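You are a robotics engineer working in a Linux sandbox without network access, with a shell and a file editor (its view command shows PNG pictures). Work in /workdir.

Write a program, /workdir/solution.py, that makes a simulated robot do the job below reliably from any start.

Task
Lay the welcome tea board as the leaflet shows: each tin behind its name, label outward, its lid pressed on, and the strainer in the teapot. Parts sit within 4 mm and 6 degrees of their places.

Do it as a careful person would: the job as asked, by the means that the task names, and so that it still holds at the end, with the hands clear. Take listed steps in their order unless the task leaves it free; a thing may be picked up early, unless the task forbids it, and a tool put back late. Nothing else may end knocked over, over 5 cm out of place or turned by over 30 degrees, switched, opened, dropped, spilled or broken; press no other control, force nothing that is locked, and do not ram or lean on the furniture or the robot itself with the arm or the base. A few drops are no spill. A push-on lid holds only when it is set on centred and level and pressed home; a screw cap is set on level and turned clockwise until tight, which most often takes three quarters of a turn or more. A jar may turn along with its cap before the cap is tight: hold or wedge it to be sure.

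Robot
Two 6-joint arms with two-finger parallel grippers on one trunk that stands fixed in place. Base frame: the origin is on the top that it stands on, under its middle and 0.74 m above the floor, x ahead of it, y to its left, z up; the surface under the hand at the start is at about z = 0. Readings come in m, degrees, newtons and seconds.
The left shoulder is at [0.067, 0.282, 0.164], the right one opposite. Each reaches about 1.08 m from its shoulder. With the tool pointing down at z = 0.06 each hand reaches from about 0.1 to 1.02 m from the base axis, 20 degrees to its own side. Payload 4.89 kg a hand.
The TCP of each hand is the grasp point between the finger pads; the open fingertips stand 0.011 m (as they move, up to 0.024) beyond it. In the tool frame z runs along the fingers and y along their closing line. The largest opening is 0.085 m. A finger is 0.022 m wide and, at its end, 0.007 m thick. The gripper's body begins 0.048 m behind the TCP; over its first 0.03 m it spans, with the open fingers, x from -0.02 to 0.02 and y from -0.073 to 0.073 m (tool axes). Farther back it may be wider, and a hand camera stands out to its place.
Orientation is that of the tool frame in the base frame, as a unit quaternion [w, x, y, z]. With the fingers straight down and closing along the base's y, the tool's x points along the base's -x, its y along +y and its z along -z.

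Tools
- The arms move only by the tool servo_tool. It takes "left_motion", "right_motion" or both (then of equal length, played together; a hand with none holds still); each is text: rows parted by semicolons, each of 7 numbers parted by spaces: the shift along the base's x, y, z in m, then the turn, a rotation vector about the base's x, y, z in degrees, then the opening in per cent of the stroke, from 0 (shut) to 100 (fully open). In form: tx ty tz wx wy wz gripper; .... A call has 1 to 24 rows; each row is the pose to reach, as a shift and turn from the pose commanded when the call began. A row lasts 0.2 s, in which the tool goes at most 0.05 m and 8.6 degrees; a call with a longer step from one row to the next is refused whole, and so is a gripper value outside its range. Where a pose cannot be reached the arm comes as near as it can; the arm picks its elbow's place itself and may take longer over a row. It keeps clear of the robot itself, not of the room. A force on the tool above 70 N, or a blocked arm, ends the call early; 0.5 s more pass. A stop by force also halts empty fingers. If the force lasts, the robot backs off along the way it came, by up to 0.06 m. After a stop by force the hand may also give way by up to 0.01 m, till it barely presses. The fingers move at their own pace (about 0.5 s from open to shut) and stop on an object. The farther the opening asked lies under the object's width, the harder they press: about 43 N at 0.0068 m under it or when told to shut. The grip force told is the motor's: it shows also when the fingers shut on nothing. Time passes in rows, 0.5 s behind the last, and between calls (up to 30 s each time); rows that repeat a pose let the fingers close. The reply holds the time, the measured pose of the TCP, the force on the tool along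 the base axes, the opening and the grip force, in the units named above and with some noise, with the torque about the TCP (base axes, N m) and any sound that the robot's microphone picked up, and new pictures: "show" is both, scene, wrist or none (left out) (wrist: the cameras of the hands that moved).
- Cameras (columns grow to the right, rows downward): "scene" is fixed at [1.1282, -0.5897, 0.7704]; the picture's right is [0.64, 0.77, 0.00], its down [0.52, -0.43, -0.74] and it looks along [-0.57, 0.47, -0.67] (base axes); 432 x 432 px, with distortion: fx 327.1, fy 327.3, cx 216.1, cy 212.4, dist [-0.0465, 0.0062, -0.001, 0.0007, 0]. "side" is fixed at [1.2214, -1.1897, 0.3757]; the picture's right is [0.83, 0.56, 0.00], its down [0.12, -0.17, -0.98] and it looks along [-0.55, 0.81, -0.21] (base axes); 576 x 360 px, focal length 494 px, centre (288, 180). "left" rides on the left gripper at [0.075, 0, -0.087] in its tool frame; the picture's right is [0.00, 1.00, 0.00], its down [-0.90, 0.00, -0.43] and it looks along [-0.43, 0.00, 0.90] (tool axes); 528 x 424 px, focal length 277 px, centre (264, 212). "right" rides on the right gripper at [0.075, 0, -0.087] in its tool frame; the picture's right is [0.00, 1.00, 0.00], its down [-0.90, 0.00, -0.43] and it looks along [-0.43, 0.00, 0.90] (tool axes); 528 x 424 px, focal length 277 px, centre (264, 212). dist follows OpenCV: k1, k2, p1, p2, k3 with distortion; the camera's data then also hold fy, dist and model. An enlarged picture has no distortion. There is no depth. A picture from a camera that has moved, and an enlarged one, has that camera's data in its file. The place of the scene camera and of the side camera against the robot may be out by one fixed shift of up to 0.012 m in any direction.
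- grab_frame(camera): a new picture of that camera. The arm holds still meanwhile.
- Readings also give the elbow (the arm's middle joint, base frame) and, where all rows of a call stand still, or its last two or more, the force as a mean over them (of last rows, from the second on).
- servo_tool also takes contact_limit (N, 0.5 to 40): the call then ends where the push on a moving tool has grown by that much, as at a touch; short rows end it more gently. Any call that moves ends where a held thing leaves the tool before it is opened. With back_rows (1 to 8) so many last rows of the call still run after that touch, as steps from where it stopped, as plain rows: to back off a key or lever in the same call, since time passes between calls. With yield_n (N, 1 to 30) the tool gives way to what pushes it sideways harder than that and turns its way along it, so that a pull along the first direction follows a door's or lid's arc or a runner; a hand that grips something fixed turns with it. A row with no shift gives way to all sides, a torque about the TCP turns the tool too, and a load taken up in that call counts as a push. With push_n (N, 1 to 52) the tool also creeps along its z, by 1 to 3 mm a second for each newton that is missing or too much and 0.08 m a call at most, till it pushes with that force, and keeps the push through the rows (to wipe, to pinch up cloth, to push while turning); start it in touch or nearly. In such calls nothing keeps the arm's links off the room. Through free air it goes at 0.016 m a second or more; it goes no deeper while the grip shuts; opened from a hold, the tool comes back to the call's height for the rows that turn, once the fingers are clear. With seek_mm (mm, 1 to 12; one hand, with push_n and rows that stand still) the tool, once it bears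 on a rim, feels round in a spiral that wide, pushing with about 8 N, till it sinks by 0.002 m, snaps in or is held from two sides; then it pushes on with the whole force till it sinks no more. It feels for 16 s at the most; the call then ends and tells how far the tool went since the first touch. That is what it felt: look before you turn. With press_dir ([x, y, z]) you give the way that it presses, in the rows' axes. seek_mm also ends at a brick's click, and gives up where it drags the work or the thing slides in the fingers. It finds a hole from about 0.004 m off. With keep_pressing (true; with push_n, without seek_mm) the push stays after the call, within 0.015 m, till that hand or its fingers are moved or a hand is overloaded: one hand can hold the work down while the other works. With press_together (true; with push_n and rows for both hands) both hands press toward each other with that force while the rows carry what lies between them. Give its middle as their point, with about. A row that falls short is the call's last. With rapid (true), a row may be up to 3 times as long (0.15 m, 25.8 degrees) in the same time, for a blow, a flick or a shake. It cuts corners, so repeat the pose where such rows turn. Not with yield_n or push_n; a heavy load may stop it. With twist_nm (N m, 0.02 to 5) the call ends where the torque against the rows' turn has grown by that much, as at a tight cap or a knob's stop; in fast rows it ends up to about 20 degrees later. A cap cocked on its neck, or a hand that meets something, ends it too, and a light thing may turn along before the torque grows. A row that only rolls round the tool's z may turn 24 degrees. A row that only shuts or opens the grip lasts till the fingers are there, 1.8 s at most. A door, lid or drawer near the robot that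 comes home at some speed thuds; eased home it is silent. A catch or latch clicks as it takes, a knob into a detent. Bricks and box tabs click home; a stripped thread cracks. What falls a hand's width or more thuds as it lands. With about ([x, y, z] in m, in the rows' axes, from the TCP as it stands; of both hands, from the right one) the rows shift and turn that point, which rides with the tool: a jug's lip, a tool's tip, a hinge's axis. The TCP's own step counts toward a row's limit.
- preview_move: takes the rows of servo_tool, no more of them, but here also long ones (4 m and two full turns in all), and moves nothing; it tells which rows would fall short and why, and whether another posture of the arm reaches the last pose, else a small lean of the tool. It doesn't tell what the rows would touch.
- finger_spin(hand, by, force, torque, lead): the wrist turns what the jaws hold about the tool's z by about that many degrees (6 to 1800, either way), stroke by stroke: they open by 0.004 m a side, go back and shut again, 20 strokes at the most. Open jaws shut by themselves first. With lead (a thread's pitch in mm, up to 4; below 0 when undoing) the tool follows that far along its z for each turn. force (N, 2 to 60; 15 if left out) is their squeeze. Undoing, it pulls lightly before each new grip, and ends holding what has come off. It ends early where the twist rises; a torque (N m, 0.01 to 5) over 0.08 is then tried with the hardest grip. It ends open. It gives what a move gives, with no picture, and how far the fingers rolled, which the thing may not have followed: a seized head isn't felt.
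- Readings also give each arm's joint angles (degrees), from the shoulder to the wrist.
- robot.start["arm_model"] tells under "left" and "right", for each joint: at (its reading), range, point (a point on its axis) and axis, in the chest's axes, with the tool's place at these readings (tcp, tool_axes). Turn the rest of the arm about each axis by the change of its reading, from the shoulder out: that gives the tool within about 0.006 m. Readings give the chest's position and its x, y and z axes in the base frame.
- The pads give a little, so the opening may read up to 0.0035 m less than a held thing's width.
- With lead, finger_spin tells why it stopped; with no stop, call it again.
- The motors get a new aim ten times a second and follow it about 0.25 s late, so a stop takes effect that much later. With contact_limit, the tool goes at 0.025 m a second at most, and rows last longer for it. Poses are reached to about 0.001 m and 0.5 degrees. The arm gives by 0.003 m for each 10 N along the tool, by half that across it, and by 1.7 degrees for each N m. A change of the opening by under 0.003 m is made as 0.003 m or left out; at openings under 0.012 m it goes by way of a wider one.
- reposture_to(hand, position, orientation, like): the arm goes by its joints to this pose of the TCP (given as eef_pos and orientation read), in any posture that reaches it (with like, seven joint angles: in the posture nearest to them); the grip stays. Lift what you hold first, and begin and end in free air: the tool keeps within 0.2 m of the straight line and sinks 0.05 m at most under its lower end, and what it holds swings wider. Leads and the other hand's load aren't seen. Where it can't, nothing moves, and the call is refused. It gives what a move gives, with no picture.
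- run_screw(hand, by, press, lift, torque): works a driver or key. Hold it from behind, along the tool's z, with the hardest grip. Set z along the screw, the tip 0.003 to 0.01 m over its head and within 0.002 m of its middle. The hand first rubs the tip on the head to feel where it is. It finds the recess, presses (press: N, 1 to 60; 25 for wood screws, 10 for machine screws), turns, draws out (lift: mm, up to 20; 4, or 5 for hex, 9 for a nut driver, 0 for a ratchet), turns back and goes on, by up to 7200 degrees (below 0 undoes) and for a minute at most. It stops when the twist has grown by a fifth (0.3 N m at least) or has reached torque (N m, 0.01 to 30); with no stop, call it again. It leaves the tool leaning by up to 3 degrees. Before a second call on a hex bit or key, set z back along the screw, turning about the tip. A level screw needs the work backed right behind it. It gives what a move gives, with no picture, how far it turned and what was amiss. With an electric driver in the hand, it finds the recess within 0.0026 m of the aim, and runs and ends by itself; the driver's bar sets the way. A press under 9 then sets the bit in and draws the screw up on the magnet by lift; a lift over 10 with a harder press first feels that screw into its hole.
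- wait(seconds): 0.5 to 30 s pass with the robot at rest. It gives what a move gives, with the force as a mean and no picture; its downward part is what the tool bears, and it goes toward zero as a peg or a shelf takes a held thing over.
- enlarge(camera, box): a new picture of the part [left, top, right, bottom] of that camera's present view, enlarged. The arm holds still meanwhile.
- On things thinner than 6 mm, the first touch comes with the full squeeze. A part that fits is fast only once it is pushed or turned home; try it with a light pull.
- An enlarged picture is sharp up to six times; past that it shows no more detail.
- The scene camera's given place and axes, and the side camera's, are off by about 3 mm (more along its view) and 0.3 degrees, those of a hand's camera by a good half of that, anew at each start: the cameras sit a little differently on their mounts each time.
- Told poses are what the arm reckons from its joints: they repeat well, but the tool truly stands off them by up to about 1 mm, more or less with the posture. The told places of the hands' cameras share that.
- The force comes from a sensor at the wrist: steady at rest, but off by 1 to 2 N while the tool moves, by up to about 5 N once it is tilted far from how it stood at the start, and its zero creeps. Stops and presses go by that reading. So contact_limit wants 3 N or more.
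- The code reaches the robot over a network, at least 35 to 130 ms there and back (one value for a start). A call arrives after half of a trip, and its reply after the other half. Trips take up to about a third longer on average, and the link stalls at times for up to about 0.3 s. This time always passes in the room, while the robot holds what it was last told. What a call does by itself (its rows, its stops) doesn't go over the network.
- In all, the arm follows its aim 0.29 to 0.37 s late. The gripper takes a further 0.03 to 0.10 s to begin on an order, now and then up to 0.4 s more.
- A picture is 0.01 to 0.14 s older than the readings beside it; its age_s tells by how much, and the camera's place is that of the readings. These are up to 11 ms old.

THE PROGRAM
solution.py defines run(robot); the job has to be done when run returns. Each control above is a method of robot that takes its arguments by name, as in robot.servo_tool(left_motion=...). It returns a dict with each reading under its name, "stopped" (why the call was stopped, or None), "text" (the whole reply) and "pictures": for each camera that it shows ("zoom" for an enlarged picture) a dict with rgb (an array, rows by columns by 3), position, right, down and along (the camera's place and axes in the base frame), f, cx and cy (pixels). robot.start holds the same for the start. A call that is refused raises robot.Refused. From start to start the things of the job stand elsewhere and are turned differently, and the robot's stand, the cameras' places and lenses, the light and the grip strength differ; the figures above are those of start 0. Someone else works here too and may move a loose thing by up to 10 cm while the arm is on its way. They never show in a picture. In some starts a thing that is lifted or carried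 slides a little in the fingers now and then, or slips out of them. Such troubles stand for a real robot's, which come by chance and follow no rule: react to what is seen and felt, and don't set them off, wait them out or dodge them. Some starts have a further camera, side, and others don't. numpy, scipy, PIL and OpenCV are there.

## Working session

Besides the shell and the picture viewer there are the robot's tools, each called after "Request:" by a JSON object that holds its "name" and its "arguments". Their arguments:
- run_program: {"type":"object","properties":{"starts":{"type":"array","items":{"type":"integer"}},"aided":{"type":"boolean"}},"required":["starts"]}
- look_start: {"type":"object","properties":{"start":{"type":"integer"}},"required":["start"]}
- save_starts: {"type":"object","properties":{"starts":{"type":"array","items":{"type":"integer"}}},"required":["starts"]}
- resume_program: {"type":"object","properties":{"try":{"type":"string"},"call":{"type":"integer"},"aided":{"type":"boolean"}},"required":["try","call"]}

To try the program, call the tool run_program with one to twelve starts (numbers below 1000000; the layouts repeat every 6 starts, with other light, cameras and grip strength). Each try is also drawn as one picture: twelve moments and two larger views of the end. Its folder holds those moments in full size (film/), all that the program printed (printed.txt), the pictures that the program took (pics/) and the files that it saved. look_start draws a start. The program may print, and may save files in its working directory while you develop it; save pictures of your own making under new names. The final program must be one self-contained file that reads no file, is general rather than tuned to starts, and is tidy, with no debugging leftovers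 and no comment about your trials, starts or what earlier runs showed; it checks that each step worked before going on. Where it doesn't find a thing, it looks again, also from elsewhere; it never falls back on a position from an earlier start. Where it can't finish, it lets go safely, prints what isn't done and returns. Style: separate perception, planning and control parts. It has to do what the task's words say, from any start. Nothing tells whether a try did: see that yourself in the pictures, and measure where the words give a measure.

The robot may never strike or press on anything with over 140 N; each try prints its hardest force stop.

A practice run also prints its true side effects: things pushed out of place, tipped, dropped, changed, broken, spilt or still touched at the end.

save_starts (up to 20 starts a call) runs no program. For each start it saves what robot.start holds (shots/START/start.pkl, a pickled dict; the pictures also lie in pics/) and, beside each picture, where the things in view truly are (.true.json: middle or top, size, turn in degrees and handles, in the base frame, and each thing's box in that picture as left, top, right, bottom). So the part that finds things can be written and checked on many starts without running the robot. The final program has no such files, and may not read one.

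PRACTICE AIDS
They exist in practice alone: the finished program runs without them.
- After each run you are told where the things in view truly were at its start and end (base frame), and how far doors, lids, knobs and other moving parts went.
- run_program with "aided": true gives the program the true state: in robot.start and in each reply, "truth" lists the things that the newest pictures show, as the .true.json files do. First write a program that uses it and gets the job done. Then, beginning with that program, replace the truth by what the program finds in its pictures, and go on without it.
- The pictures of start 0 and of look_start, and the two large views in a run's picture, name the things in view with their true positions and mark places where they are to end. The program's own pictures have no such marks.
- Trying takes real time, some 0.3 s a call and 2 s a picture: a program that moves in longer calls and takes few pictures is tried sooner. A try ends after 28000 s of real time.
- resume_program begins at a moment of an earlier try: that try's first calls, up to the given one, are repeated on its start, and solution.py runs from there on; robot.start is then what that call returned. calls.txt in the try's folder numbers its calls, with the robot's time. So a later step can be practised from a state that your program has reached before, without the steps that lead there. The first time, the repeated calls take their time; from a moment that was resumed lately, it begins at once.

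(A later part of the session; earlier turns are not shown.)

```bash
cd /workdir/my; cat src/c_perception.py
```

```text
# ======================================================================================
# Perception: shapes are matched to the edges in the hand cameras' pictures
# ======================================================================================

# Hue range, saturation range.
PAINTS = {'red': ((-25, 18), (0.45, 1)), 'gold': ((22, 60), (0.5, 1)),
          'wood': ((15, 55), (0.35, 1)), 'green': ((80, 160), (0.3, 1)),
          'teal': ((125, 200), (0.2, 1)), 'blue': ((180, 245), (0.3, 1)),
          'pale': ((-180, 180), (0, 0.42))}


class View:
    """One picture of a hand's camera, with the camera's place and the edges in it."""

    def __init__(self, picture, tool, gap, mount):
        axes = np.array([picture['right'], picture['down'], picture['along']], float).T
        told = Pose(np.array(picture['position']) * 1000, Rotation.from_matrix(axes).as_matrix())
        self.camera, self.tool = told @ mount, tool
        self.focal = picture['f']
        self.centre = np.array([picture['cx'], picture['cy']]) - 0.5
        self.tone = cv2.GaussianBlur(picture['rgb'].astype(np.float32), (0, 0), 0.9)
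        self.size = np.array(self.tone.shape[1::-1])
        self.unmasked = self._outside_hand(gap)
        self.hsv = cv2.cvtColor(self.tone / 255, cv2.COLOR_RGB2HSV)
        self.brightest = float(cv2.blur(self.hsv[..., 2], (9, 9)).max())
        self._thin_edges()
        self.blurred = {}

    def _outside_hand(self, gap):
        mask = np.zeros(self.tone.shape[:2], np.uint8)
        mask[3:-3, 3:-3] = 1
        for block in finger_blocks(gap) + HAND_BODY[:1]:
            corners = self.project(self.tool(block.skin(1000)))
            cv2.fillConvexPoly(mask, cv2.convexHull(np.round(corners).astype(np.int32)), 0)
        return cv2.erode(mask, np.ones((3, 3)))

    def _thin_edges(self):
        """Edges one pixel wide, as vectors of their strength along twice their direction."""
        gx, gy = (cv2.Sobel(self.tone, -1, i, 1 - i, scale=1 / 8) for i in (1, 0))
        xx, yy, xy = (gx * gx).mean(2), (gy * gy).mean(2), (gx * gy).mean(2)
        doubled = np.arctan2(2 * xy, xx - yy)
        slope = np.sqrt(np.hypot(xx - yy, 2 * xy))
        self.brightness = cv2.blur(self.tone.mean(2), (7, 7)) + 12
        self.grain = 2.5 * float(np.percentile(slope, 30)) + 0.1
        v, u = np.indices(slope.shape, np.float32)
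        du, dv = np.cos(doubled / 2), np.sin(doubled / 2)
        crest = np.all([slope >= cv2.remap(slope, u + s * du, v + s * dv, cv2.INTER_LINEAR)
                        for s in (-1, 1)], 0)
        strength = self.strength(slope, self.brightness) * crest * self.unmasked
        self.edges = np.dstack([strength * np.cos(doubled), strength * np.sin(doubled)])

    def strength(self, slope, brightness):
        contrast = np.maximum(slope - self.grain, 0) / brightness
        return contrast / (contrast + 0.025)

    def edge_field(self, blur):
        if blur not in self.blurred:
            self.blurred[blur] = cv2.GaussianBlur(self.edges, (0, 0), blur) * (2.5 * blur)
        return self.blurred[blur]

    def project(self, points):
        q = self.camera.local(points)
        return self.centre + self.focal * q[..., :2] / np.maximum(q[..., 2:], 5)

    def sample(self, image, pixels):
        u, v = (np.clip(pixels[..., i] + 0.5, 0, self.size[i] - 1).astype(int) for i in (0, 1))
        return image[v, u]

    def shows(self, points, blocks=()):
        """Which points lie in the picture and are hidden neither by the hand nor by a block."""
        seen = self.sample(self.unmasked, self.project(points)) > 0
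        if len(blocks) and seen.any():
            depths = np.r_[1:30:4, 30:200:10][:, None]
            rays = points[seen, None] + unit(self.camera.p - points[seen])[:, None] * depths
            seen[seen] = distance_to(blocks, rays).min(1) > 0.5
        return seen

    def normals(self, points, tangents):
        along = unit(self.project(points + 0.1 * tangents) - self.project(points))
        return np.c_[-along[:, 1], along[:, 0]]

    def leverage(self, points, normals):
        """How far an edge moves across itself, in pixels, for each mm along the camera's axes."""
        q = self.camera.local(points)
        return np.c_[normals, -(normals * q[:, :2]).sum(1) / q[:, 2]] * self.focal / q[:, 2:]

    def nearest_edges(self, pixels, normals, reach):
        """The offset along each normal to the most telling edge there, and its strength."""
        steps = np.arange(-math.ceil(reach) - 2, math.ceil(reach) + 2.1, 0.5)
        across = np.c_[-normals[:, 1], normals[:, 0]]
        profile = 0
        for aside in (-1.5, 0, 1.5):
            spots = (pixels + aside * across)[:, None] + steps[:, None] * normals[:, None]
            profile += cv2.remap(self.tone, spots.astype(np.float32), None, cv2.INTER_CUBIC) / 3
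        slope = np.linalg.norm(profile[:, 2:] - profile[:, :-2], axis=2) / math.sqrt(3)
        before, middle, after, steps = slope[:, :-2], slope[:, 1:-1], slope[:, 2:], steps[2:-2]
        strength = self.strength(middle, self.sample(self.brightness, pixels)[:, None])
        strength *= (middle > before) & (middle >= after) & (np.abs(steps) <= reach)
        best = np.arange(len(pixels)), (strength * np.exp(-(steps / reach) ** 2)).argmax(1)
        bend = np.minimum(before[best] - 2 * middle[best] + after[best], -1e-6)
        fine = np.clip(0.25 * (before[best] - after[best]) / bend, -0.5, 0.5)
        return steps[best[1]] + fine, strength[best]

    def has_paint(self, points, paint):
        (low, high), (palest, richest) = PAINTS[paint]
        hue, saturation, value = np.moveaxis(self.sample(self.hsv, self.project(points)), -1, 0)
        glare = (value > 0.9 * self.brightest) & (paint == 'gold')
        return glare | (((hue - low) % 360 <= high - low)
                        & (saturation >= palest) & (saturation <= richest))


@dataclass
class Match:
    pose: Pose
    support: float = 0.0
    paint: float = 0.0

    def convinces(self, support=0.3):
        return self.support >= support and self.paint >= 0.35


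class Matcher:
    """Finds the pose of one shape in some views, allowing for the blocks that may hide it.

    Spans and spreads are six numbers, for the shifts and turns along the axes of a frame.
    """
    PIXEL_STEPS = (1.5, 2.2, 3.3, 5.0, 7.5, 11.0, 16.0, 24.0)

    def __init__(self, shape, views, blocks=()):
        self.shape, self.views, self.blocks = shape, views, blocks

    def outlines(self, pose):
        """For each view, the edge points to be expected in it, in the shape's own frame."""
        found = []
        for view in self.views:
            points, tangents = self.shape.outline(pose.local(view.camera.p))
            seen = view.shows(pose(points), self.blocks)
            found.append((points[seen], tangents[seen]))
        return found

    def locate(self, guess, spans, frame=None):
        """The best match within the spans around a guess."""
        frame = frame or Pose(guess(self.shape.middle))
        spans = np.array(spans, float)
        outlines = self.outlines(guess)
        if sum(len(points) for points, _ in outlines) < 15:
            return Match(guess)
        matches = [self.refine(guess, frame, delta, spans / 2, outlines)
                   for delta in self.sweep(guess, frame, spans, outlines, keep=3)]
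        best = max(matches, key=lambda match: match.support)
        delta = np.r_[frame.local(best.pose(guess.local(frame.p))),
                      turn_vector(frame.R.T @ best.pose.R @ guess.R.T @ frame.R)]
        return self.refine(guess, frame, delta, spans / 2, self.outlines(best.pose))

    def scan(self, centre, spans, keep):
        """Likely poses within wide spans, judged by the edges that show from straight above."""
        outline = self.shape.outline(np.array([0, 0, 1e4]))
        if len(self.shape.profile):
            outline = tuple(part[self._on_top_rings(*outline)] for part in outline)
        frame = Pose(centre.p)
        deltas = self.sweep(centre, frame, np.array(spans, float), [outline] * len(self.views),
                            keep, by_paint=self.shape.paint is not None)
        return [centre.nudged(frame, delta) for delta in deltas]

    @staticmethod
    def _on_top_rings(points, tangents):
        on_ring = (np.abs((points * tangents).sum(1)) < 1e-3) & (tangents[:, 2] == 0)
        return on_ring & (points[:, 2] > 7)

    def scan_tumbled(self, centre, reach, keep):
        """Likely poses around a point of a thing that leans or has fallen over."""
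        across = np.arange(-reach, reach + 1, 5)
        ticks = [across, across, [TRAY_FLOOR / 2, BOARD_TOP - 2], [0], [0], [0]]
        found = []
        for R in self.shape.tumbles():
            pose = self.shape.resting(R, centre * (1, 1, 0))
            outlines = [self.shape.outline(pose.local(view.camera.p)) for view in self.views]
            scores = self._score_grid(pose, Pose(), ticks, self._thinned(outlines, 70), 3.0,
                                      self.shape.paint is not None)
            found += [(score, pose.shifted(delta[:3]))
                      for score, delta in self._peaks(scores, ticks, 3)]
        best = []
        for _, pose in sorted(found, key=lambda pair: -pair[0]):
            near = sum(math.dist(pose(self.shape.middle), other(self.shape.middle)) < 25
                       for other in best)
            if near < 4 and len(best) < keep:
                best.append(pose)
        return best

    def sweep(self, guess, frame, spans, outlines, keep, by_paint=False):
        """Try a grid of poses, then finer grids around the best; gives their offsets."""
        outlines = self._thinned(outlines, 160)
        rates = np.max([np.sqrt((self._jacobian(view, guess, frame, *outline)[0] ** 2).mean(0))
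                        for view, outline in zip(self.views, outlines) if len(outline[0])], 0)
        count = sum(len(points) for points, _ in outlines)

        def best_on_grid(centre, spans, keep, budget):
            for pixels in self.PIXEL_STEPS:
                halves = np.round(spans * rates / pixels).astype(int)
                if np.prod(2.0 * halves + 1) * count <= budget:
                    break
            ticks = [middle + np.linspace(-span, span, 2 * half + 1) * (half > 0)
                     for middle, span, half in zip(centre, spans, halves)]
            scores = self._score_grid(guess, frame, ticks, outlines, 0.55 * pixels, by_paint)
            deltas = [delta for _, delta in self._peaks(scores, ticks, keep)]
            if pixels <= self.PIXEL_STEPS[1]:
                return deltas
            finer = np.minimum(spans, pixels / (rates + 1e-9))
            return [best_on_grid(delta, finer, 1, budget)[0] for delta in deltas]

        return best_on_grid(np.zeros(6), spans, keep, 1.2e7 if spans[:2].max() > 60 else 2e6)

    @staticmethod
    def _thinned(outlines, count):
        return [tuple(part[::len(part) // count + 1] for part in outline) for outline in outlines]

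    @staticmethod
    def _peaks(scores, ticks, keep):
        peaks = np.argwhere(scores == maximum_filter(scores, 3))
        return [(scores[tuple(peak)], np.array([tick[i] for tick, i in zip(ticks, peak)]))
                for peak in peaks[np.argsort(-scores[tuple(peaks.T)])[:keep]]]

    def _score_grid(self, guess, frame, ticks, outlines, blur, by_paint):
        shifts = np.stack(np.meshgrid(*ticks[:3], indexing='ij'), -1).reshape(-1, 3) @ frame.R.T
        scores = []
        for angles in itertools.product(*ticks[3:]):
            pose = guess.nudged(frame, (0, 0, 0, *angles))
            weight = np.ones(len(shifts))
            if by_paint:
                patches = pose(self.shape.patch) + shifts[:, None]
                weight = np.minimum(self._paint_share(patches), 0.6)
            alive = weight > 0.2
            total, seen = np.zeros(len(shifts)), np.full(len(shifts), 0.0)
            for view, (points, tangents) in zip(self.views, outlines):
                normal = view.normals(pose(points), tangents @ pose.R.T)
                pixels = view.project(pose(points) + shifts[alive, None])
                edges = view.sample(view.edge_field(blur), pixels)
                agreement = (edges[..., 0] * (normal[:, 0] ** 2 - normal[:, 1] ** 2)
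                             + edges[..., 1] * 2 * normal[:, 0] * normal[:, 1])
                total[alive] += np.clip(agreement, -0.5, 1).sum(1)
                seen[alive] += 0.2 * len(points) + 0.8 * view.sample(view.unmasked, pixels).sum(1)
            scores.append(weight * total / (seen + 1))
        return np.array(scores).T.reshape([len(tick) for tick in ticks])

    def _paint_share(self, points, blocks=()):
        painted = seen = 0
        for view in self.views:
            shown = view.shows(points, blocks)
            painted = painted + (shown & view.has_paint(points, self.shape.paint)).sum(-1)
            seen = seen + shown.sum(-1)
        return painted / np.maximum(seen, 3)

    def _jacobian(self, view, pose, frame, points, tangents):
        """Edge movement for each unit of the pose's offsets, and of the camera's own."""
        points = pose(points)
        normals = view.normals(points, tangents @ pose.R.T)
        in_camera = view.leverage(points, normals)
        in_frame = in_camera @ view.camera.R.T @ frame.R
        by_pose = np.c_[in_frame, np.radians(np.cross(frame.local(points), in_frame))]
        by_camera = -np.c_[in_camera, np.radians(np.cross(view.camera.local(points), in_camera))]
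        return by_pose, by_camera, normals

    def _edge_misfits(self, pose, frame, outlines, reach):
        rows = []
        for view, (points, tangents) in zip(self.views, outlines):
            if len(points):
                by_pose, by_camera, normals = self._jacobian(view, pose, frame, points, tangents)
                misfit, strength = view.nearest_edges(view.project(pose(points)), normals, reach)
                rows.append(np.c_[by_pose, by_camera, misfit, strength])
        rows = np.vstack(rows or [np.zeros((1, 14))])
        return rows[:, :12], rows[:, 12], rows[:, 13]

    @staticmethod
    def _robust_step(jacobian, misfit, strength, reach, so_far, spreads):
        prior = 1 / (np.asarray(spreads) + 1e-4) ** 2
        step = np.zeros(len(so_far))
        for _ in range(5):
            weight = 2 * strength / (1 + ((misfit - jacobian @ step) / (0.4 * reach)) ** 2) ** 2
            step = np.linalg.solve(jacobian.T @ (jacobian * weight[:, None]) + np.diag(prior),
                                   jacobian.T @ (weight * misfit) - prior * so_far)
        return step

    def refine(self, guess, frame, delta, spreads, outlines):
        """Least squares on the nearest edges, starting from an offset to the guess."""
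        for reach in (3.5, 2.5, 2.0, 1.5):
            jacobian, misfit, strength = self._edge_misfits(guess.nudged(frame, delta), frame,
                                                            outlines, reach)
            step = self._robust_step(jacobian[:, :6], misfit, strength, reach, delta, spreads)
            delta = delta + step
        pose = guess.nudged(frame, delta)
        return Match(pose, self.support(pose, outlines), self.paint(pose))

    def support(self, pose, outlines):
        """The share of the expected edges that the views show, weighted by their strength."""
        return float(self._agreements(pose, outlines).mean())

    def evidence(self, pose):
        """Like support, but it also grows with the length of the edges that are explained."""
        return float((self._agreements(pose, self.outlines(pose)) - 0.25).sum())

    def _agreements(self, pose, outlines):
        agreements = [np.zeros(5)]
        for view, (points, tangents) in zip(self.views, outlines):
            normal = view.normals(pose(points), tangents @ pose.R.T)
            edges = view.sample(view.edge_field(1.2), view.project(pose(points)))
            agreements.append(edges[:, 0] * (normal[:, 0] ** 2 - normal[:, 1] ** 2)
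                              + edges[:, 1] * 2 * normal[:, 0] * normal[:, 1])
        return np.clip(np.concatenate(agreements), -0.5, 1)

    def paint(self, pose):
        if self.shape.paint is None:
            return 1.0
        return float(self._paint_share(pose(self.shape.patch), self.blocks))

    def calibrate(self, pose):
        """Fit the pose of a level thing together with the error of the camera's mount."""
        frame, delta = Pose(pose.p), np.zeros(12)
        told = [view.camera for view in self.views]
        spreads = (5, 5, 0, 0, 0, 2) + (2, 2, 2, 0.2, 0.2, 0.2)
        for reach in (9, 7, 5, 4, 3, 2.5, 2, 1.5, 1.5):
            now = pose.nudged(frame, delta[:6])
            delta += self._robust_step(*self._edge_misfits(now, frame, self.outlines(now), reach),
                                       reach, delta, spreads)
            correction = Pose(delta[6:9], turn(*delta[9:]))
            for view, camera in zip(self.views, told):
                view.camera = camera @ correction
        pose = pose.nudged(frame, delta[:6])
        return Match(pose, self.support(pose, self.outlines(pose)), self.paint(pose)), correction


def locate_gripped(grip, view, expected, blocks):
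    """The pose of a part on which the fingers have just closed; they centre it between them."""
    frame = Pose(expected(grip.shape.middle), turn(z=view.tool.yaw))
    spans = (5, 1.5, 0, 0, 0, 3 * grip.loose_yaw)
    return Matcher(grip.shape, [view], blocks).locate(expected, spans, frame)


def locate_held(grip, view, hold):
    """The pose of a part in the fingers, where it may have slid down or, more rarely, swung."""
    matcher, expected = Matcher(grip.shape, [view]), view.tool @ hold
    pads = Pose(view.tool((0, 0, 5)), turn(z=view.tool.yaw))
    yaw = 3 * grip.loose_yaw
    if grip.shape is SPOON:
        expected = matcher.locate(expected, (0, 2.5, 0, 3, 0, 0), pads).pose
    slid = max((expected.raised(-slide) for slide in np.arange(-9, grip.overlap, 1.5)),
               key=matcher.evidence)
    if grip.shape is SPOON:
        return matcher.locate(slid, (0, 1.5, 0, 2, 0, 0), pads)
    upright = matcher.locate(slid, (0, 1.5, 2, 0, 0, yaw), pads)
    swung = matcher.locate(upright.pose, (5, 1.5, 6, 3, 12, yaw), pads)
    return swung if swung.support > upright.support + 0.07 else upright


def plate_paints(views, board):
    """The paint of the name plate before each tin's place, which is the paint of its tin."""
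    def share(place, paint):
        points = board(rectangle(NAME_PLATE_X, place[1], BOARD_TOP, 5.4, 24, 3)[0])
        return sum((view.has_paint(points, paint) & view.shows(points)).mean() for view in views)

    return max(itertools.permutations(TINS), key=lambda paints: sum(map(share, TIN_PLACES, paints)))


def facing_label(views, shape, pose, blocks):
    """A tin's pose turned so that its x points out of the label; None if no view shows that."""
    faces = [pose.spun(angle) for angle in (0, 90, 180, 270)]
    bare = np.zeros(4)
    for i, face in enumerate(faces):
        points, votes = face(TIN_LABEL), []
        for view in views:
            if unit(view.camera.p - points.mean(0)) @ face.R[:, 0] > 0.2:
                votes += list(~view.has_paint(points, shape.paint)[view.shows(points, blocks)])
        bare[i] = np.mean(votes) if len(votes) > 20 else 0
    second, first = np.sort(bare)[-2:]
    return faces[bare.argmax()] if first > 0.55 and first > second + 0.25 else None


Survey = collections.namedtuple('Survey', 'views centre reach')
Sighting = collections.namedtuple('Sighting', 'match carrier')


class Scene:
    """What is known of the things on the table."""

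    def __init__(self):
        self.board, self.leaflet = Thing('board', BOARD), Thing('leaflet', LEAFLET)
        self.holder = Thing('spoon holder', SPOON_HOLDER)
        self.trays = {side: Thing('tray', TRAY) for side in SIDES}
        self.parts = []

    def blocks(self, *but):
        things = [self.board, self.leaflet, self.holder, *self.trays.values(), *self.parts]
        return [RACKS] + [block for thing in things if thing not in but for block in thing.blocks()]

    def fixed(self):
        """What stands high enough to meet an arm's links."""
        return WALLS + [RACKS] + self.leaflet.blocks()

    def level(self, point):
        """The height of the surface that a thing would stand on at a point."""
        spot = np.array([point[0], point[1], BOARD_TOP / 2])
        if self.board.seat and self.board.blocks()[0].distance(spot) < 0:
            in_recess = distance_to(BOARD.hollows, self.board.pose.local(spot) + (0, 0, 14)) < -15
            return RECESS_FLOOR if in_recess else BOARD_TOP
        areas = [TRAY_AREA.carried_by(tray.pose) for tray in self.trays.values() if tray.seat]
        return TRAY_FLOOR if distance_to(areas, spot) < 0 else TABLE_TOP

    def missing(self):
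        return [thing for thing in [self.holder] + self.parts if thing.seat is None]

    def lose(self, thing):
        """Forget where a thing is, and all that it carries."""
        thing.last_seen = thing.middle
        for part in self.parts:
            if part.carrier is thing:
                self.lose(part)
        thing.seat, thing.carrier, thing.label_seen = None, None, False

    def has_room(self, shape, pose, carrier=None):
        """Whether a shape at a pose would stay out of the things that are known."""
        others = self.blocks(self.board, carrier)
        cores = [block.pose.p for block in shape.blocks_at(pose)]
        return (distance_to(others, pose(shape.skin)).min() > -4
                and distance_to(others, np.array(cores)).min() > 0)

    # ---- Following things whose places are known

    def matcher(self, thing, views):
        near = [block for block in self.blocks(thing)
                if thing.seat is None or block.distance(thing.pose.p) < 300]
        return Matcher(thing.shape, views, near)

    def confirm(self, thing, views, spans, support=0.3):
        """Look for a thing close to where it is believed to be."""
        yaw_shows = thing.shape.period > 0 or thing.pose.tilt > 10
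        spans = np.array(spans) * (1, 1, 1, 1, 1, yaw_shows)
        match = self.matcher(thing, views).locate(thing.pose, spans)
        if match.support >= support:
            thing.seen_at(match.pose)
        return match.support >= support

    def confirm_board(self, views):
        return self.confirm(self.board, views, (5, 5, 0, 0, 0, 1.5), 0.35)

    def measure(self, part, views):
        """Fit a part in full to close views; it counts as upright unless they clearly deny that."""
        matcher = self.matcher(part, views)
        match = matcher.locate(part.pose, (6, 6, 8, 8, 8, 8))
        if match.pose.tilt < 15:
            middle = match.pose(part.shape.middle)
            guess = Pose.upright(*(middle - part.shape.middle), match.pose.yaw)
            upright = matcher.locate(guess, (3, 3, 4, 0, 0, 4 * (part.shape.period > 0)))
            if upright.support > match.support - 0.05:
                match = upright
        if match.convinces(0.42):
            part.seen_at(match.pose)
        return match.convinces(0.42)

    def well_in_view(self, thing, views):
        matcher = self.matcher(thing, views)
        shown = sum(len(points) for points, _ in matcher.outlines(thing.pose))
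        whole = sum(len(thing.shape.outline(thing.pose.local(view.camera.p))[0]) for view in views)
        return shown > 0.55 * whole

    def recheck(self, views):
        """Follow the things that have shifted a little, and lose those that are gone."""
        for thing in [self.holder] + self.parts:
            if thing.seat and self.well_in_view(thing, views):
                spans = (0,) * 6 if thing.shape is SPOON else (6, 6, 0, 0, 0, 6)
                if not self.confirm(thing, views, spans, 0.15 if thing.shape is SPOON else 0.33):
                    self.lose(thing)

    def read_labels(self, views):
        for tin in self.parts:
            if tin.seat and not tin.facing_known and not tin.fallen:
                pose = facing_label(views, tin.shape, tin.pose, self.blocks(tin))
                if pose:
                    tin.seen_at(pose)
                    tin.label_seen = True

    # ---- Finding things whose places are not known

    def find_fixture(self, thing, views, centre, spans, support):
        """Look for a large thing that stands on the table."""
        matcher = self.matcher(thing, views)
        best = max((matcher.locate(guess, (6, 6, 0, 0, 0, 2))
                    for guess in matcher.scan(centre, spans, 4)), key=lambda match: match.support)
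        if best.convinces(support):
            thing.put(best.pose)
        return best.convinces(support)

    def standing(self, shape, count, survey):
        """The likeliest upright poses of a shape in a survey."""
        matcher = Matcher(shape, survey.views, self.blocks())
        turns_in_scan = shape.period / 2 * (len(shape.profile) == 0)
        guesses = matcher.scan(Pose((*survey.centre[:2], TRAY_FLOOR)),
                               (survey.reach, survey.reach, 0, 0, 0, turns_in_scan), count + 2)
        spans = (5, 5, 0, 0, 0, 4 if turns_in_scan else shape.period / 2)
        return [matcher.locate(guess.at_height(self.level(guess.p)), spans) for guess in guesses]

    def tumbled(self, shape, survey):
        """The likeliest poses in a survey of a shape that does not stand upright."""
        matcher = Matcher(shape, survey.views, self.blocks())
        return [matcher.locate(guess, (4, 4, 8, 8, 8, 8))
                for guess in matcher.scan_tumbled(survey.centre, survey.reach, 16)]

    def in_holder(self, views):
        """How well each of the holder's slots seems to hold a spoon, the likelier one first."""
        matcher = Matcher(SPOON, views, self.blocks())
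        matches = [matcher.locate(self.holder.pose @ slot, (0,) * 6) for slot in HOLDER_SLOTS]
        return sorted(matches, key=lambda match: -match.support)

    def find_standing(self, surveys):
        """Give each missing thing the best upright match of its shape that has room."""
        missing = self.missing()
        shapes = collections.Counter(thing.shape for thing in missing if thing.shape is not SPOON)
        found = [(shape, match) for shape, count in shapes.items() for survey in surveys
                 for match in self.standing(shape, count, survey)]
        for shape, match in sorted(found, key=lambda pair: -pair[1].support):
            thing = next((thing for thing in self.missing() if thing.shape is shape), None)
            if thing and match.convinces(0.4) and self.has_room(shape, match.pose):
                thing.put(match.pose)
        views = [view for survey in surveys for view in survey.views]
        if self.holder in missing and self.holder.seat:
            spoons = [thing for thing in missing if thing.shape is SPOON]
            for spoon, match in zip(spoons, self.in_holder(views)):
                spoon.put(match.pose, self.holder)
        self.read_labels(views)

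    def sightings(self, part, survey):
        """Where a survey may show a part, upright at first and then in any other way."""
        found = []
        if part.support.seat:
            matcher = Matcher(part.shape, survey.views, self.blocks())
            found.append(Sighting(matcher.locate(part.goal, (2, 2, 4, 0, 0, 0)), part.support))
        if part.shape is not SPOON:
            found += [Sighting(match, None) for match in self.standing(part.shape, 2, survey)]
        elif self.holder.seat:
            found += [Sighting(match, self.holder) for match in self.in_holder(survey.views)]
        yield from self._likeliest(part, found, 0.52)
        found = [sighting for sighting in found if sighting.match.support < 0.52]
        found += [Sighting(match, None) for match in self.tumbled(part.shape, survey)]
        yield from self._likeliest(part, found, 0.3)

    def _likeliest(self, part, sightings, support):
        likely = [sighting for sighting in sightings if sighting.match.convinces(support)
                  and self.has_room(part.shape, sighting.match.pose, sighting.carrier)]
        return sorted(likely, key=lambda sighting: -sighting.match.support)[:3]
```

```bash
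cd /workdir/my; cat src/d_planning.py
```

```text
# ======================================================================================
# Planning: poses and paths that keep the hand and the arm's links clear
# ======================================================================================

class Trouble(Exception):
    """A step did not work."""


def arm_spheres(side, tool):
    """Spheres (x, y, z, radius) along the arm's links with the elbow up; None beyond its reach."""
    mirror = np.array([1.0, -SIDES[side], 1.0])
    along, camera_side = tool.R[:, 2] * mirror, tool.R[:, 0] * mirror
    base, wrist = np.array([60.0, -420.0, 164.0]), tool.p * mirror - 242 * along
    dx, dy, _ = wrist - base
    if math.hypot(dx, dy) < 180:
        return None
    swing = math.atan2(dy, dx) - math.asin(134 / math.hypot(dx, dy))
    ahead, inward, up = turn(z=math.degrees(swing)).T
    knuckle = wrist - 100 * unit(np.cross(along, inward))
    out, rise = (knuckle - base) @ ahead, (knuckle - base) @ up
    span = math.hypot(out, rise)
    wrist_at_limit = abs(along @ inward) > 0.85 or camera_side @ unit(wrist - knuckle) > 0.97
    if wrist_at_limit or not 170 < span < 800:
        return None
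    lean = math.atan2(out, rise) - math.acos((425 ** 2 + span ** 2 - 392 ** 2) / (850 * span))
    elbow = base + 425 * (ahead * math.sin(lean) + up * math.cos(lean))
    links = [(base + 38 * inward, base + 158 * inward, 60),
             (base + 138 * inward, elbow + 138 * inward, 52),
             (elbow + 27 * inward, elbow + 147 * inward, 55),
             (elbow + 7 * inward, knuckle - 127 * inward, 40),
             (knuckle - 147 * inward, knuckle, 40), (knuckle, wrist, 42),
             (wrist, wrist + 100 * along, 42)]
    spheres = []
    for a, b, radius in links:
        centres = np.linspace(a, b, math.ceil(math.dist(a, b) / 25) + 1) * mirror
        spheres.append(np.c_[centres, np.full(len(centres), radius)])
    return np.vstack(spheres)


def arm_room(side, tool, blocks):
    spheres = arm_spheres(side, tool)
    if spheres is None:
        return -100.0
    return float((distance_to(blocks, spheres[:, :3]) - spheres[:, 3]).min())


BODY_POINTS = np.vstack([block.skin(22) for block in HAND_BODY])


@functools.lru_cache(maxsize=None)
def hand_points(gap):
    return np.vstack([block.skin(10) for block in finger_blocks(gap)] + [BODY_POINTS])


def hand_room(tool, points, blocks, above=-np.inf):
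    """The room around points of the hand; those under a height count as if they were at it."""
    near = [block for block in blocks if block.distance(tool.p) < 220]
    return float(min(distance_to(near, np.maximum(tool(points), (-np.inf, -np.inf, above))).min(),
                     100))


def shortfall(room, wanted):
    """A cost that grows as the room falls below what is wanted, and steeply on contact."""
    return 20 * max(0.0, 1 - room / wanted) ** 2 + 20 * max(0.0, 1 - room)


def lean_of(tool):
    """The angle between the fingers and straight down."""
    return 180 - tool.tilt


def change_of_lean(a, b):
    return turn_vector(turn(z=-b.yaw) @ b.R @ a.R.T @ turn(z=a.yaw))


def between(a, b, share):
    """A pose on the way from a to b. The wrist cannot spin freely, so yaw never wraps."""
    lean = turn(*(share * change_of_lean(a, b))) @ turn(z=-a.yaw) @ a.R
    return Pose(a.p + share * (b.p - a.p), turn(z=a.yaw + share * (b.yaw - a.yaw)) @ lean)


def poses_along(waypoints, step, angle):
    """Poses from the first waypoint (left out) to the last, at most a step and an angle apart."""
    poses = []
    for a, b in zip(waypoints, waypoints[1:]):
        rotation = math.hypot(b.yaw - a.yaw, *change_of_lean(a, b))
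        count = math.ceil(max(math.dist(a.p, b.p) / step, rotation / angle, 0.01))
        poses += [between(a, b, (i + 1) / count) for i in range(count)]
    return poses


def passing_height(start, end, points, blocks, margin):
    """The lowest height of the TCP at which the hand and its load pass over everything."""
    path = [start] + poses_along([start, end], 25, 12)
    swept = np.vstack([pose.at_height(0)(points) for pose in path])
    height = TRAY_RIM + margin - swept[:, 2].min()
    for block in blocks:
        if block.pose.tilt < 1:
            flat = np.c_[swept[:, :2], np.full(len(swept), block.pose.p[2])]
            over = block.distance(flat) < 12
            if over.any():
                top = block.pose.p[2] + block.half[2]
                height = max(height, top + margin - swept[over, 2].min())
    leaning = [block for block in blocks if block.pose.tilt >= 1]
    while distance_to(leaning, swept + (0, 0, height)).min() < 6 and height < 400:
        height += 15
    return height


def sides_for(point, goal_y=0.0):
    """The arms, with the handier one for a point first."""
    return sorted(SIDES, key=lambda side: -SIDES[side] * (point[1] + goal_y / 2 + 60))


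def take_nearest(part, parts):
    """Of the like parts that still wait, let this step take the one nearest to its place."""
    waiting = [other for other in parts
               if other.name == part.name and other.seat and not other.in_place]
    nearest = min(waiting, key=lambda other: math.dist(other.pose.p, part.goal.p), default=part)
    (part.seat, part.carrier), (nearest.seat, nearest.carrier) = (
        (nearest.seat, nearest.carrier), (part.seat, part.carrier))


def grasp_pose(grip, yaw, pitch):
    """The tool's pose, in a part's frame, with the pads centred on the part's axis."""
    tips = grip.tips + 7 * abs(math.sin(math.radians(pitch)))
    contact = min(grip.shape.height - tips, 30) / 2
    behind_tips = min(contact / (math.cos(math.radians(pitch)) + 1e-6), max(contact, 11))
    R = attitude(yaw, pitch)
    return Pose((0, 0, tips + contact) - R[:, 2] * (fingertip(grip.width) - behind_tips), R)


@dataclass
class Transfer:
    """How one arm moves a part: its pose in the tool frame, and its new seat on a carrier."""
    side: str
    part: Part
    grip: Grip
    hold: Pose
    seat: Pose
    carrier: Thing = None

    @property
    def target(self):
        return self.carrier.pose @ self.seat if self.carrier else self.seat

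    def tool_for(self, pose):
        return pose @ self.hold.inverse()


class TransferPlanner:
    """Chooses how one arm takes a part and sets it down, by the room and the lean of the hand."""
    STEEPEST_TAKE, STEEPEST_IN_SIGHT, WORST_COST = 67, 25, 120

    def __init__(self, scene, part, side):
        self.scene, self.part, self.side, self.grip = scene, part, side, part.grip
        self.blocks = scene.blocks(part) + WALLS
        self.points = hand_points(self.grip.opening)
        self.floor = scene.level(part.middle)
        self.costs = {}

    def to_its_place(self):
        """None if the part cannot go straight there. A spoon stands nowhere else."""
        part = self.part
        if part.shape is not SPOON and (part.fallen or not part.facing_known):
            return None
        steepest = 90 if part.shape is SPOON and part.fallen else self.STEEPEST_IN_SIGHT
        return self._best([part.place.spun(spin) for spin in part.spins], part.support, steepest)

    def to_a_free_spot(self):
        if self.part.shape is SPOON:
            return None
        return self._best([spot.spun(spin) for spot in self._free_spots(6)
                           for spin in range(0, 360, 30)], None, 91)

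    def _free_spots(self, count):
        """Some level places on the table or a tray, roomy and near to the part."""
        radius = np.hypot(*self.part.shape.skin[:, :2].T).max()
        spots = np.array([(x, y, self.scene.level((x, y)))
                          for x in range(350, 676, 25) for y in range(-560, 461, 20)], float)
        spots = spots[distance_to(self.blocks, spots + (0, 0, 4)) > radius + 8]
        merit = (np.minimum(distance_to(self.blocks, spots + (0, 0, 70)), 110)
                 - np.linalg.norm(spots - self.part.middle, axis=1) / 5)
        chosen = []
        for spot in spots[np.argsort(-merit)]:
            if len(chosen) < count and all(math.dist(spot, other.p) > 60 for other in chosen):
                chosen.append(Pose(spot))
        return chosen

    def _best(self, seats, carrier, steepest):
        best, least = None, self.WORST_COST
        for take in self._takes():
            if self._lean_cost(take) >= least or self._cost(take, self.floor) >= least:
                continue
            for seat in seats:
                transfer = Transfer(self.side, self.part, self.grip,
                                    take.inverse() @ self.part.pose, seat, carrier)
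                give = transfer.tool_for(transfer.target)
                total = self._cost(take, self.floor) + abs(take.yaw - give.yaw) / 150
                if lean_of(give) > steepest or total + self._lean_cost(give) >= least:
                    continue
                total += self._cost(give, TABLE_TOP)
                if total < least:
                    total += self._way_cost(take, give)
                if total < least:
                    best, least = transfer, total
        return best

    def _takes(self):
        """The tool's poses on the part, the steepest first; the fingertips stay on its floor."""
        pose = self.part.pose
        if not self.part.shape.period:
            x, y, _ = pose.R[:, 2]
            azimuth = math.degrees(math.atan2(y, x)) if pose.tilt > 1 else self.part.goal.yaw
            pose = Pose(pose.p, turn(z=azimuth) @ turn(y=pose.tilt))
        takes = [pose @ grasp_pose(self.grip, yaw, pitch)
                 for pitch in range(-90, 91, 6) for yaw in self.grip.yaws]
        tips = square_around(np.zeros(3), 11, self.grip.opening / 2, [fingertip(self.grip.opening)])
        return sorted((take.raised(max(0, self.floor - 2.5 - take(tips)[:, 2].min()))
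                       for take in takes
                       if lean_of(take) < self.STEEPEST_TAKE and abs(take.R[2, 1]) < 0.45),
                      key=self._lean_cost)

    @staticmethod
    def _lean_cost(tool):
        camera_below = tool.R[2, 0] < -0.01
        return (0.2 * lean_of(tool) + (lean_of(tool) / 45) ** 4 + 0.05 * camera_below
                + 40 * tool.R[2, 1] ** 2 + (tool.yaw / 110) ** 4 + 500 * (abs(tool.yaw) > 172))

    def _cost(self, tool, floor):
        key = tuple(np.round(np.r_[tool.p, 100 * tool.R.ravel()]))
        if key not in self.costs:
            room = hand_room(tool, self.points, self.blocks, floor + 8)
            self.costs[key] = (self._lean_cost(tool) + shortfall(room, 2 * self.grip.slack)
                               + shortfall(hand_room(tool, BODY_POINTS, [TABLE]) - TRAY_FLOOR, 15)
                               + 3 * shortfall(self._links_room(tool), 25))
        return self.costs[key]

    def _links_room(self, tool):
        return arm_room(self.side, tool, self.scene.fixed() + [TABLE])

    def _way_cost(self, take, give):
        """The cost of the tightest place on the way from a level hand to take, give and back."""
        take, give = (tool.at_height(max(tool.p[2] + 50, 190)) for tool in (take, give))
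        level = Pose((480, SIDES[self.side] * 150, 250), attitude(0))
        way = poses_along([level, take, give, level], 60, 15)
        return shortfall(min(min(self._links_room(tool), hand_room(tool, BODY_POINTS, WALLS))
                             for tool in way), 15)


def plan_transfer(scene, part):
    """Move a part to its place or, failing that, stand it somewhere with more room."""
    planners = [TransferPlanner(scene, part, side) for side in sides_for(part.middle, part.goal.p[1])]
    for plan in (TransferPlanner.to_its_place, TransferPlanner.to_a_free_spot):
        for planner in planners:
            transfer = plan(planner)
            if transfer:
                return transfer
    raise Trouble(f'there is no room to move the {part.name}')


def viewing_pose(side, eye, target, yaw, fixed):
    """The tool's pose that shows target above the fingers, from eye or as near to it as fits."""
    def from_place(place):
        ahead = turn(z=yaw)[:, 0] @ (place - target)
        R = attitude(yaw, 9 + math.degrees(math.atan2(ahead, place[2] - target[2])))
        return Pose(place - R @ CAMERA_IN_TOOL.p, R)

    def room(pose):
        return min(arm_room(side, pose, fixed), hand_room(pose, hand_points(FULL_GAP), fixed))

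    roomy = np.array([420, SIDES[side] * 200, eye[2]])
    shares = np.linspace(0, 1, 11)
    poses = [from_place(eye + share * (roomy - eye)) for share in shares]
    return poses[np.argmin([shortfall(room(pose), 30) for pose in poses] + 12 * shares)]


def resting_pose(side, fixed):
    """A pose high on the arm's own side, as far out as its links have room."""
    poses = [Pose((x, SIDES[side] * y, 330), attitude(0))
             for x in (450, 500, 550) for y in range(160, 341, 30)]
    return min(poses,
               key=lambda pose: shortfall(arm_room(side, pose, fixed), 40) - abs(pose.p[1]) / 60)


def plan_leaflet_push(side, start, leaflet, distance, blocks):
    """Waypoints for shut fingers to push the leaflet by its edge on this side toward the other."""
    outward = SIDES[side] * leaflet.R[:, 1]
    edge = (leaflet @ CARD)((0, SIDES[side] * CARD_HALF_WIDTH, 0.47 * CARD_HEIGHT))
    points = hand_points(0.0)
    behind_tips = points[points[:, 2] < -15]

    def room(pose, shift):
        around = blocks + LEAFLET.blocks_at(leaflet.shifted(-shift * outward))
        return min(arm_room(side, pose, around), hand_room(pose, behind_tips, around))

    def plan(lean, inward, yaw):
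        R = leaflet.R @ turn(x=SIDES[side] * inward) @ turn(y=lean) @ attitude(yaw)
        thickness = 14 if yaw == 0 else 11
        touching = Pose(edge - R[:, 2] * (fingertip(0) - 16) + thickness * outward, R)
        beside, pushed = touching.shifted(18 * outward), touching.shifted(-distance * outward)
        free = pushed.shifted(15 * outward)
        way_in = [start, beside.shifted(-110 * R[:, 2]), beside]
        way_out = [free, free.shifted(-110 * R[:, 2])]
        rooms = [room(pose, 0) for pose in poses_along(way_in, 60, 20)]
        rooms += [room(between(touching, pushed, share), share * distance) for share in (0, 0.5, 1)]
        rooms += [room(pose, distance) for pose in way_out]
        return min(*rooms, 15) - 0.1 * inward - 0.01 * abs(yaw), way_in[1:], pushed, way_out

    merit, *path = max((plan(*choice) for choice in itertools.product(
        (25, 35, 45, 55), (0, 10, 20, 30), (-90, 0, 90))), key=lambda result: result[0])
    if merit < -5:
        raise Trouble('there is no room to push the leaflet')
    return path
```

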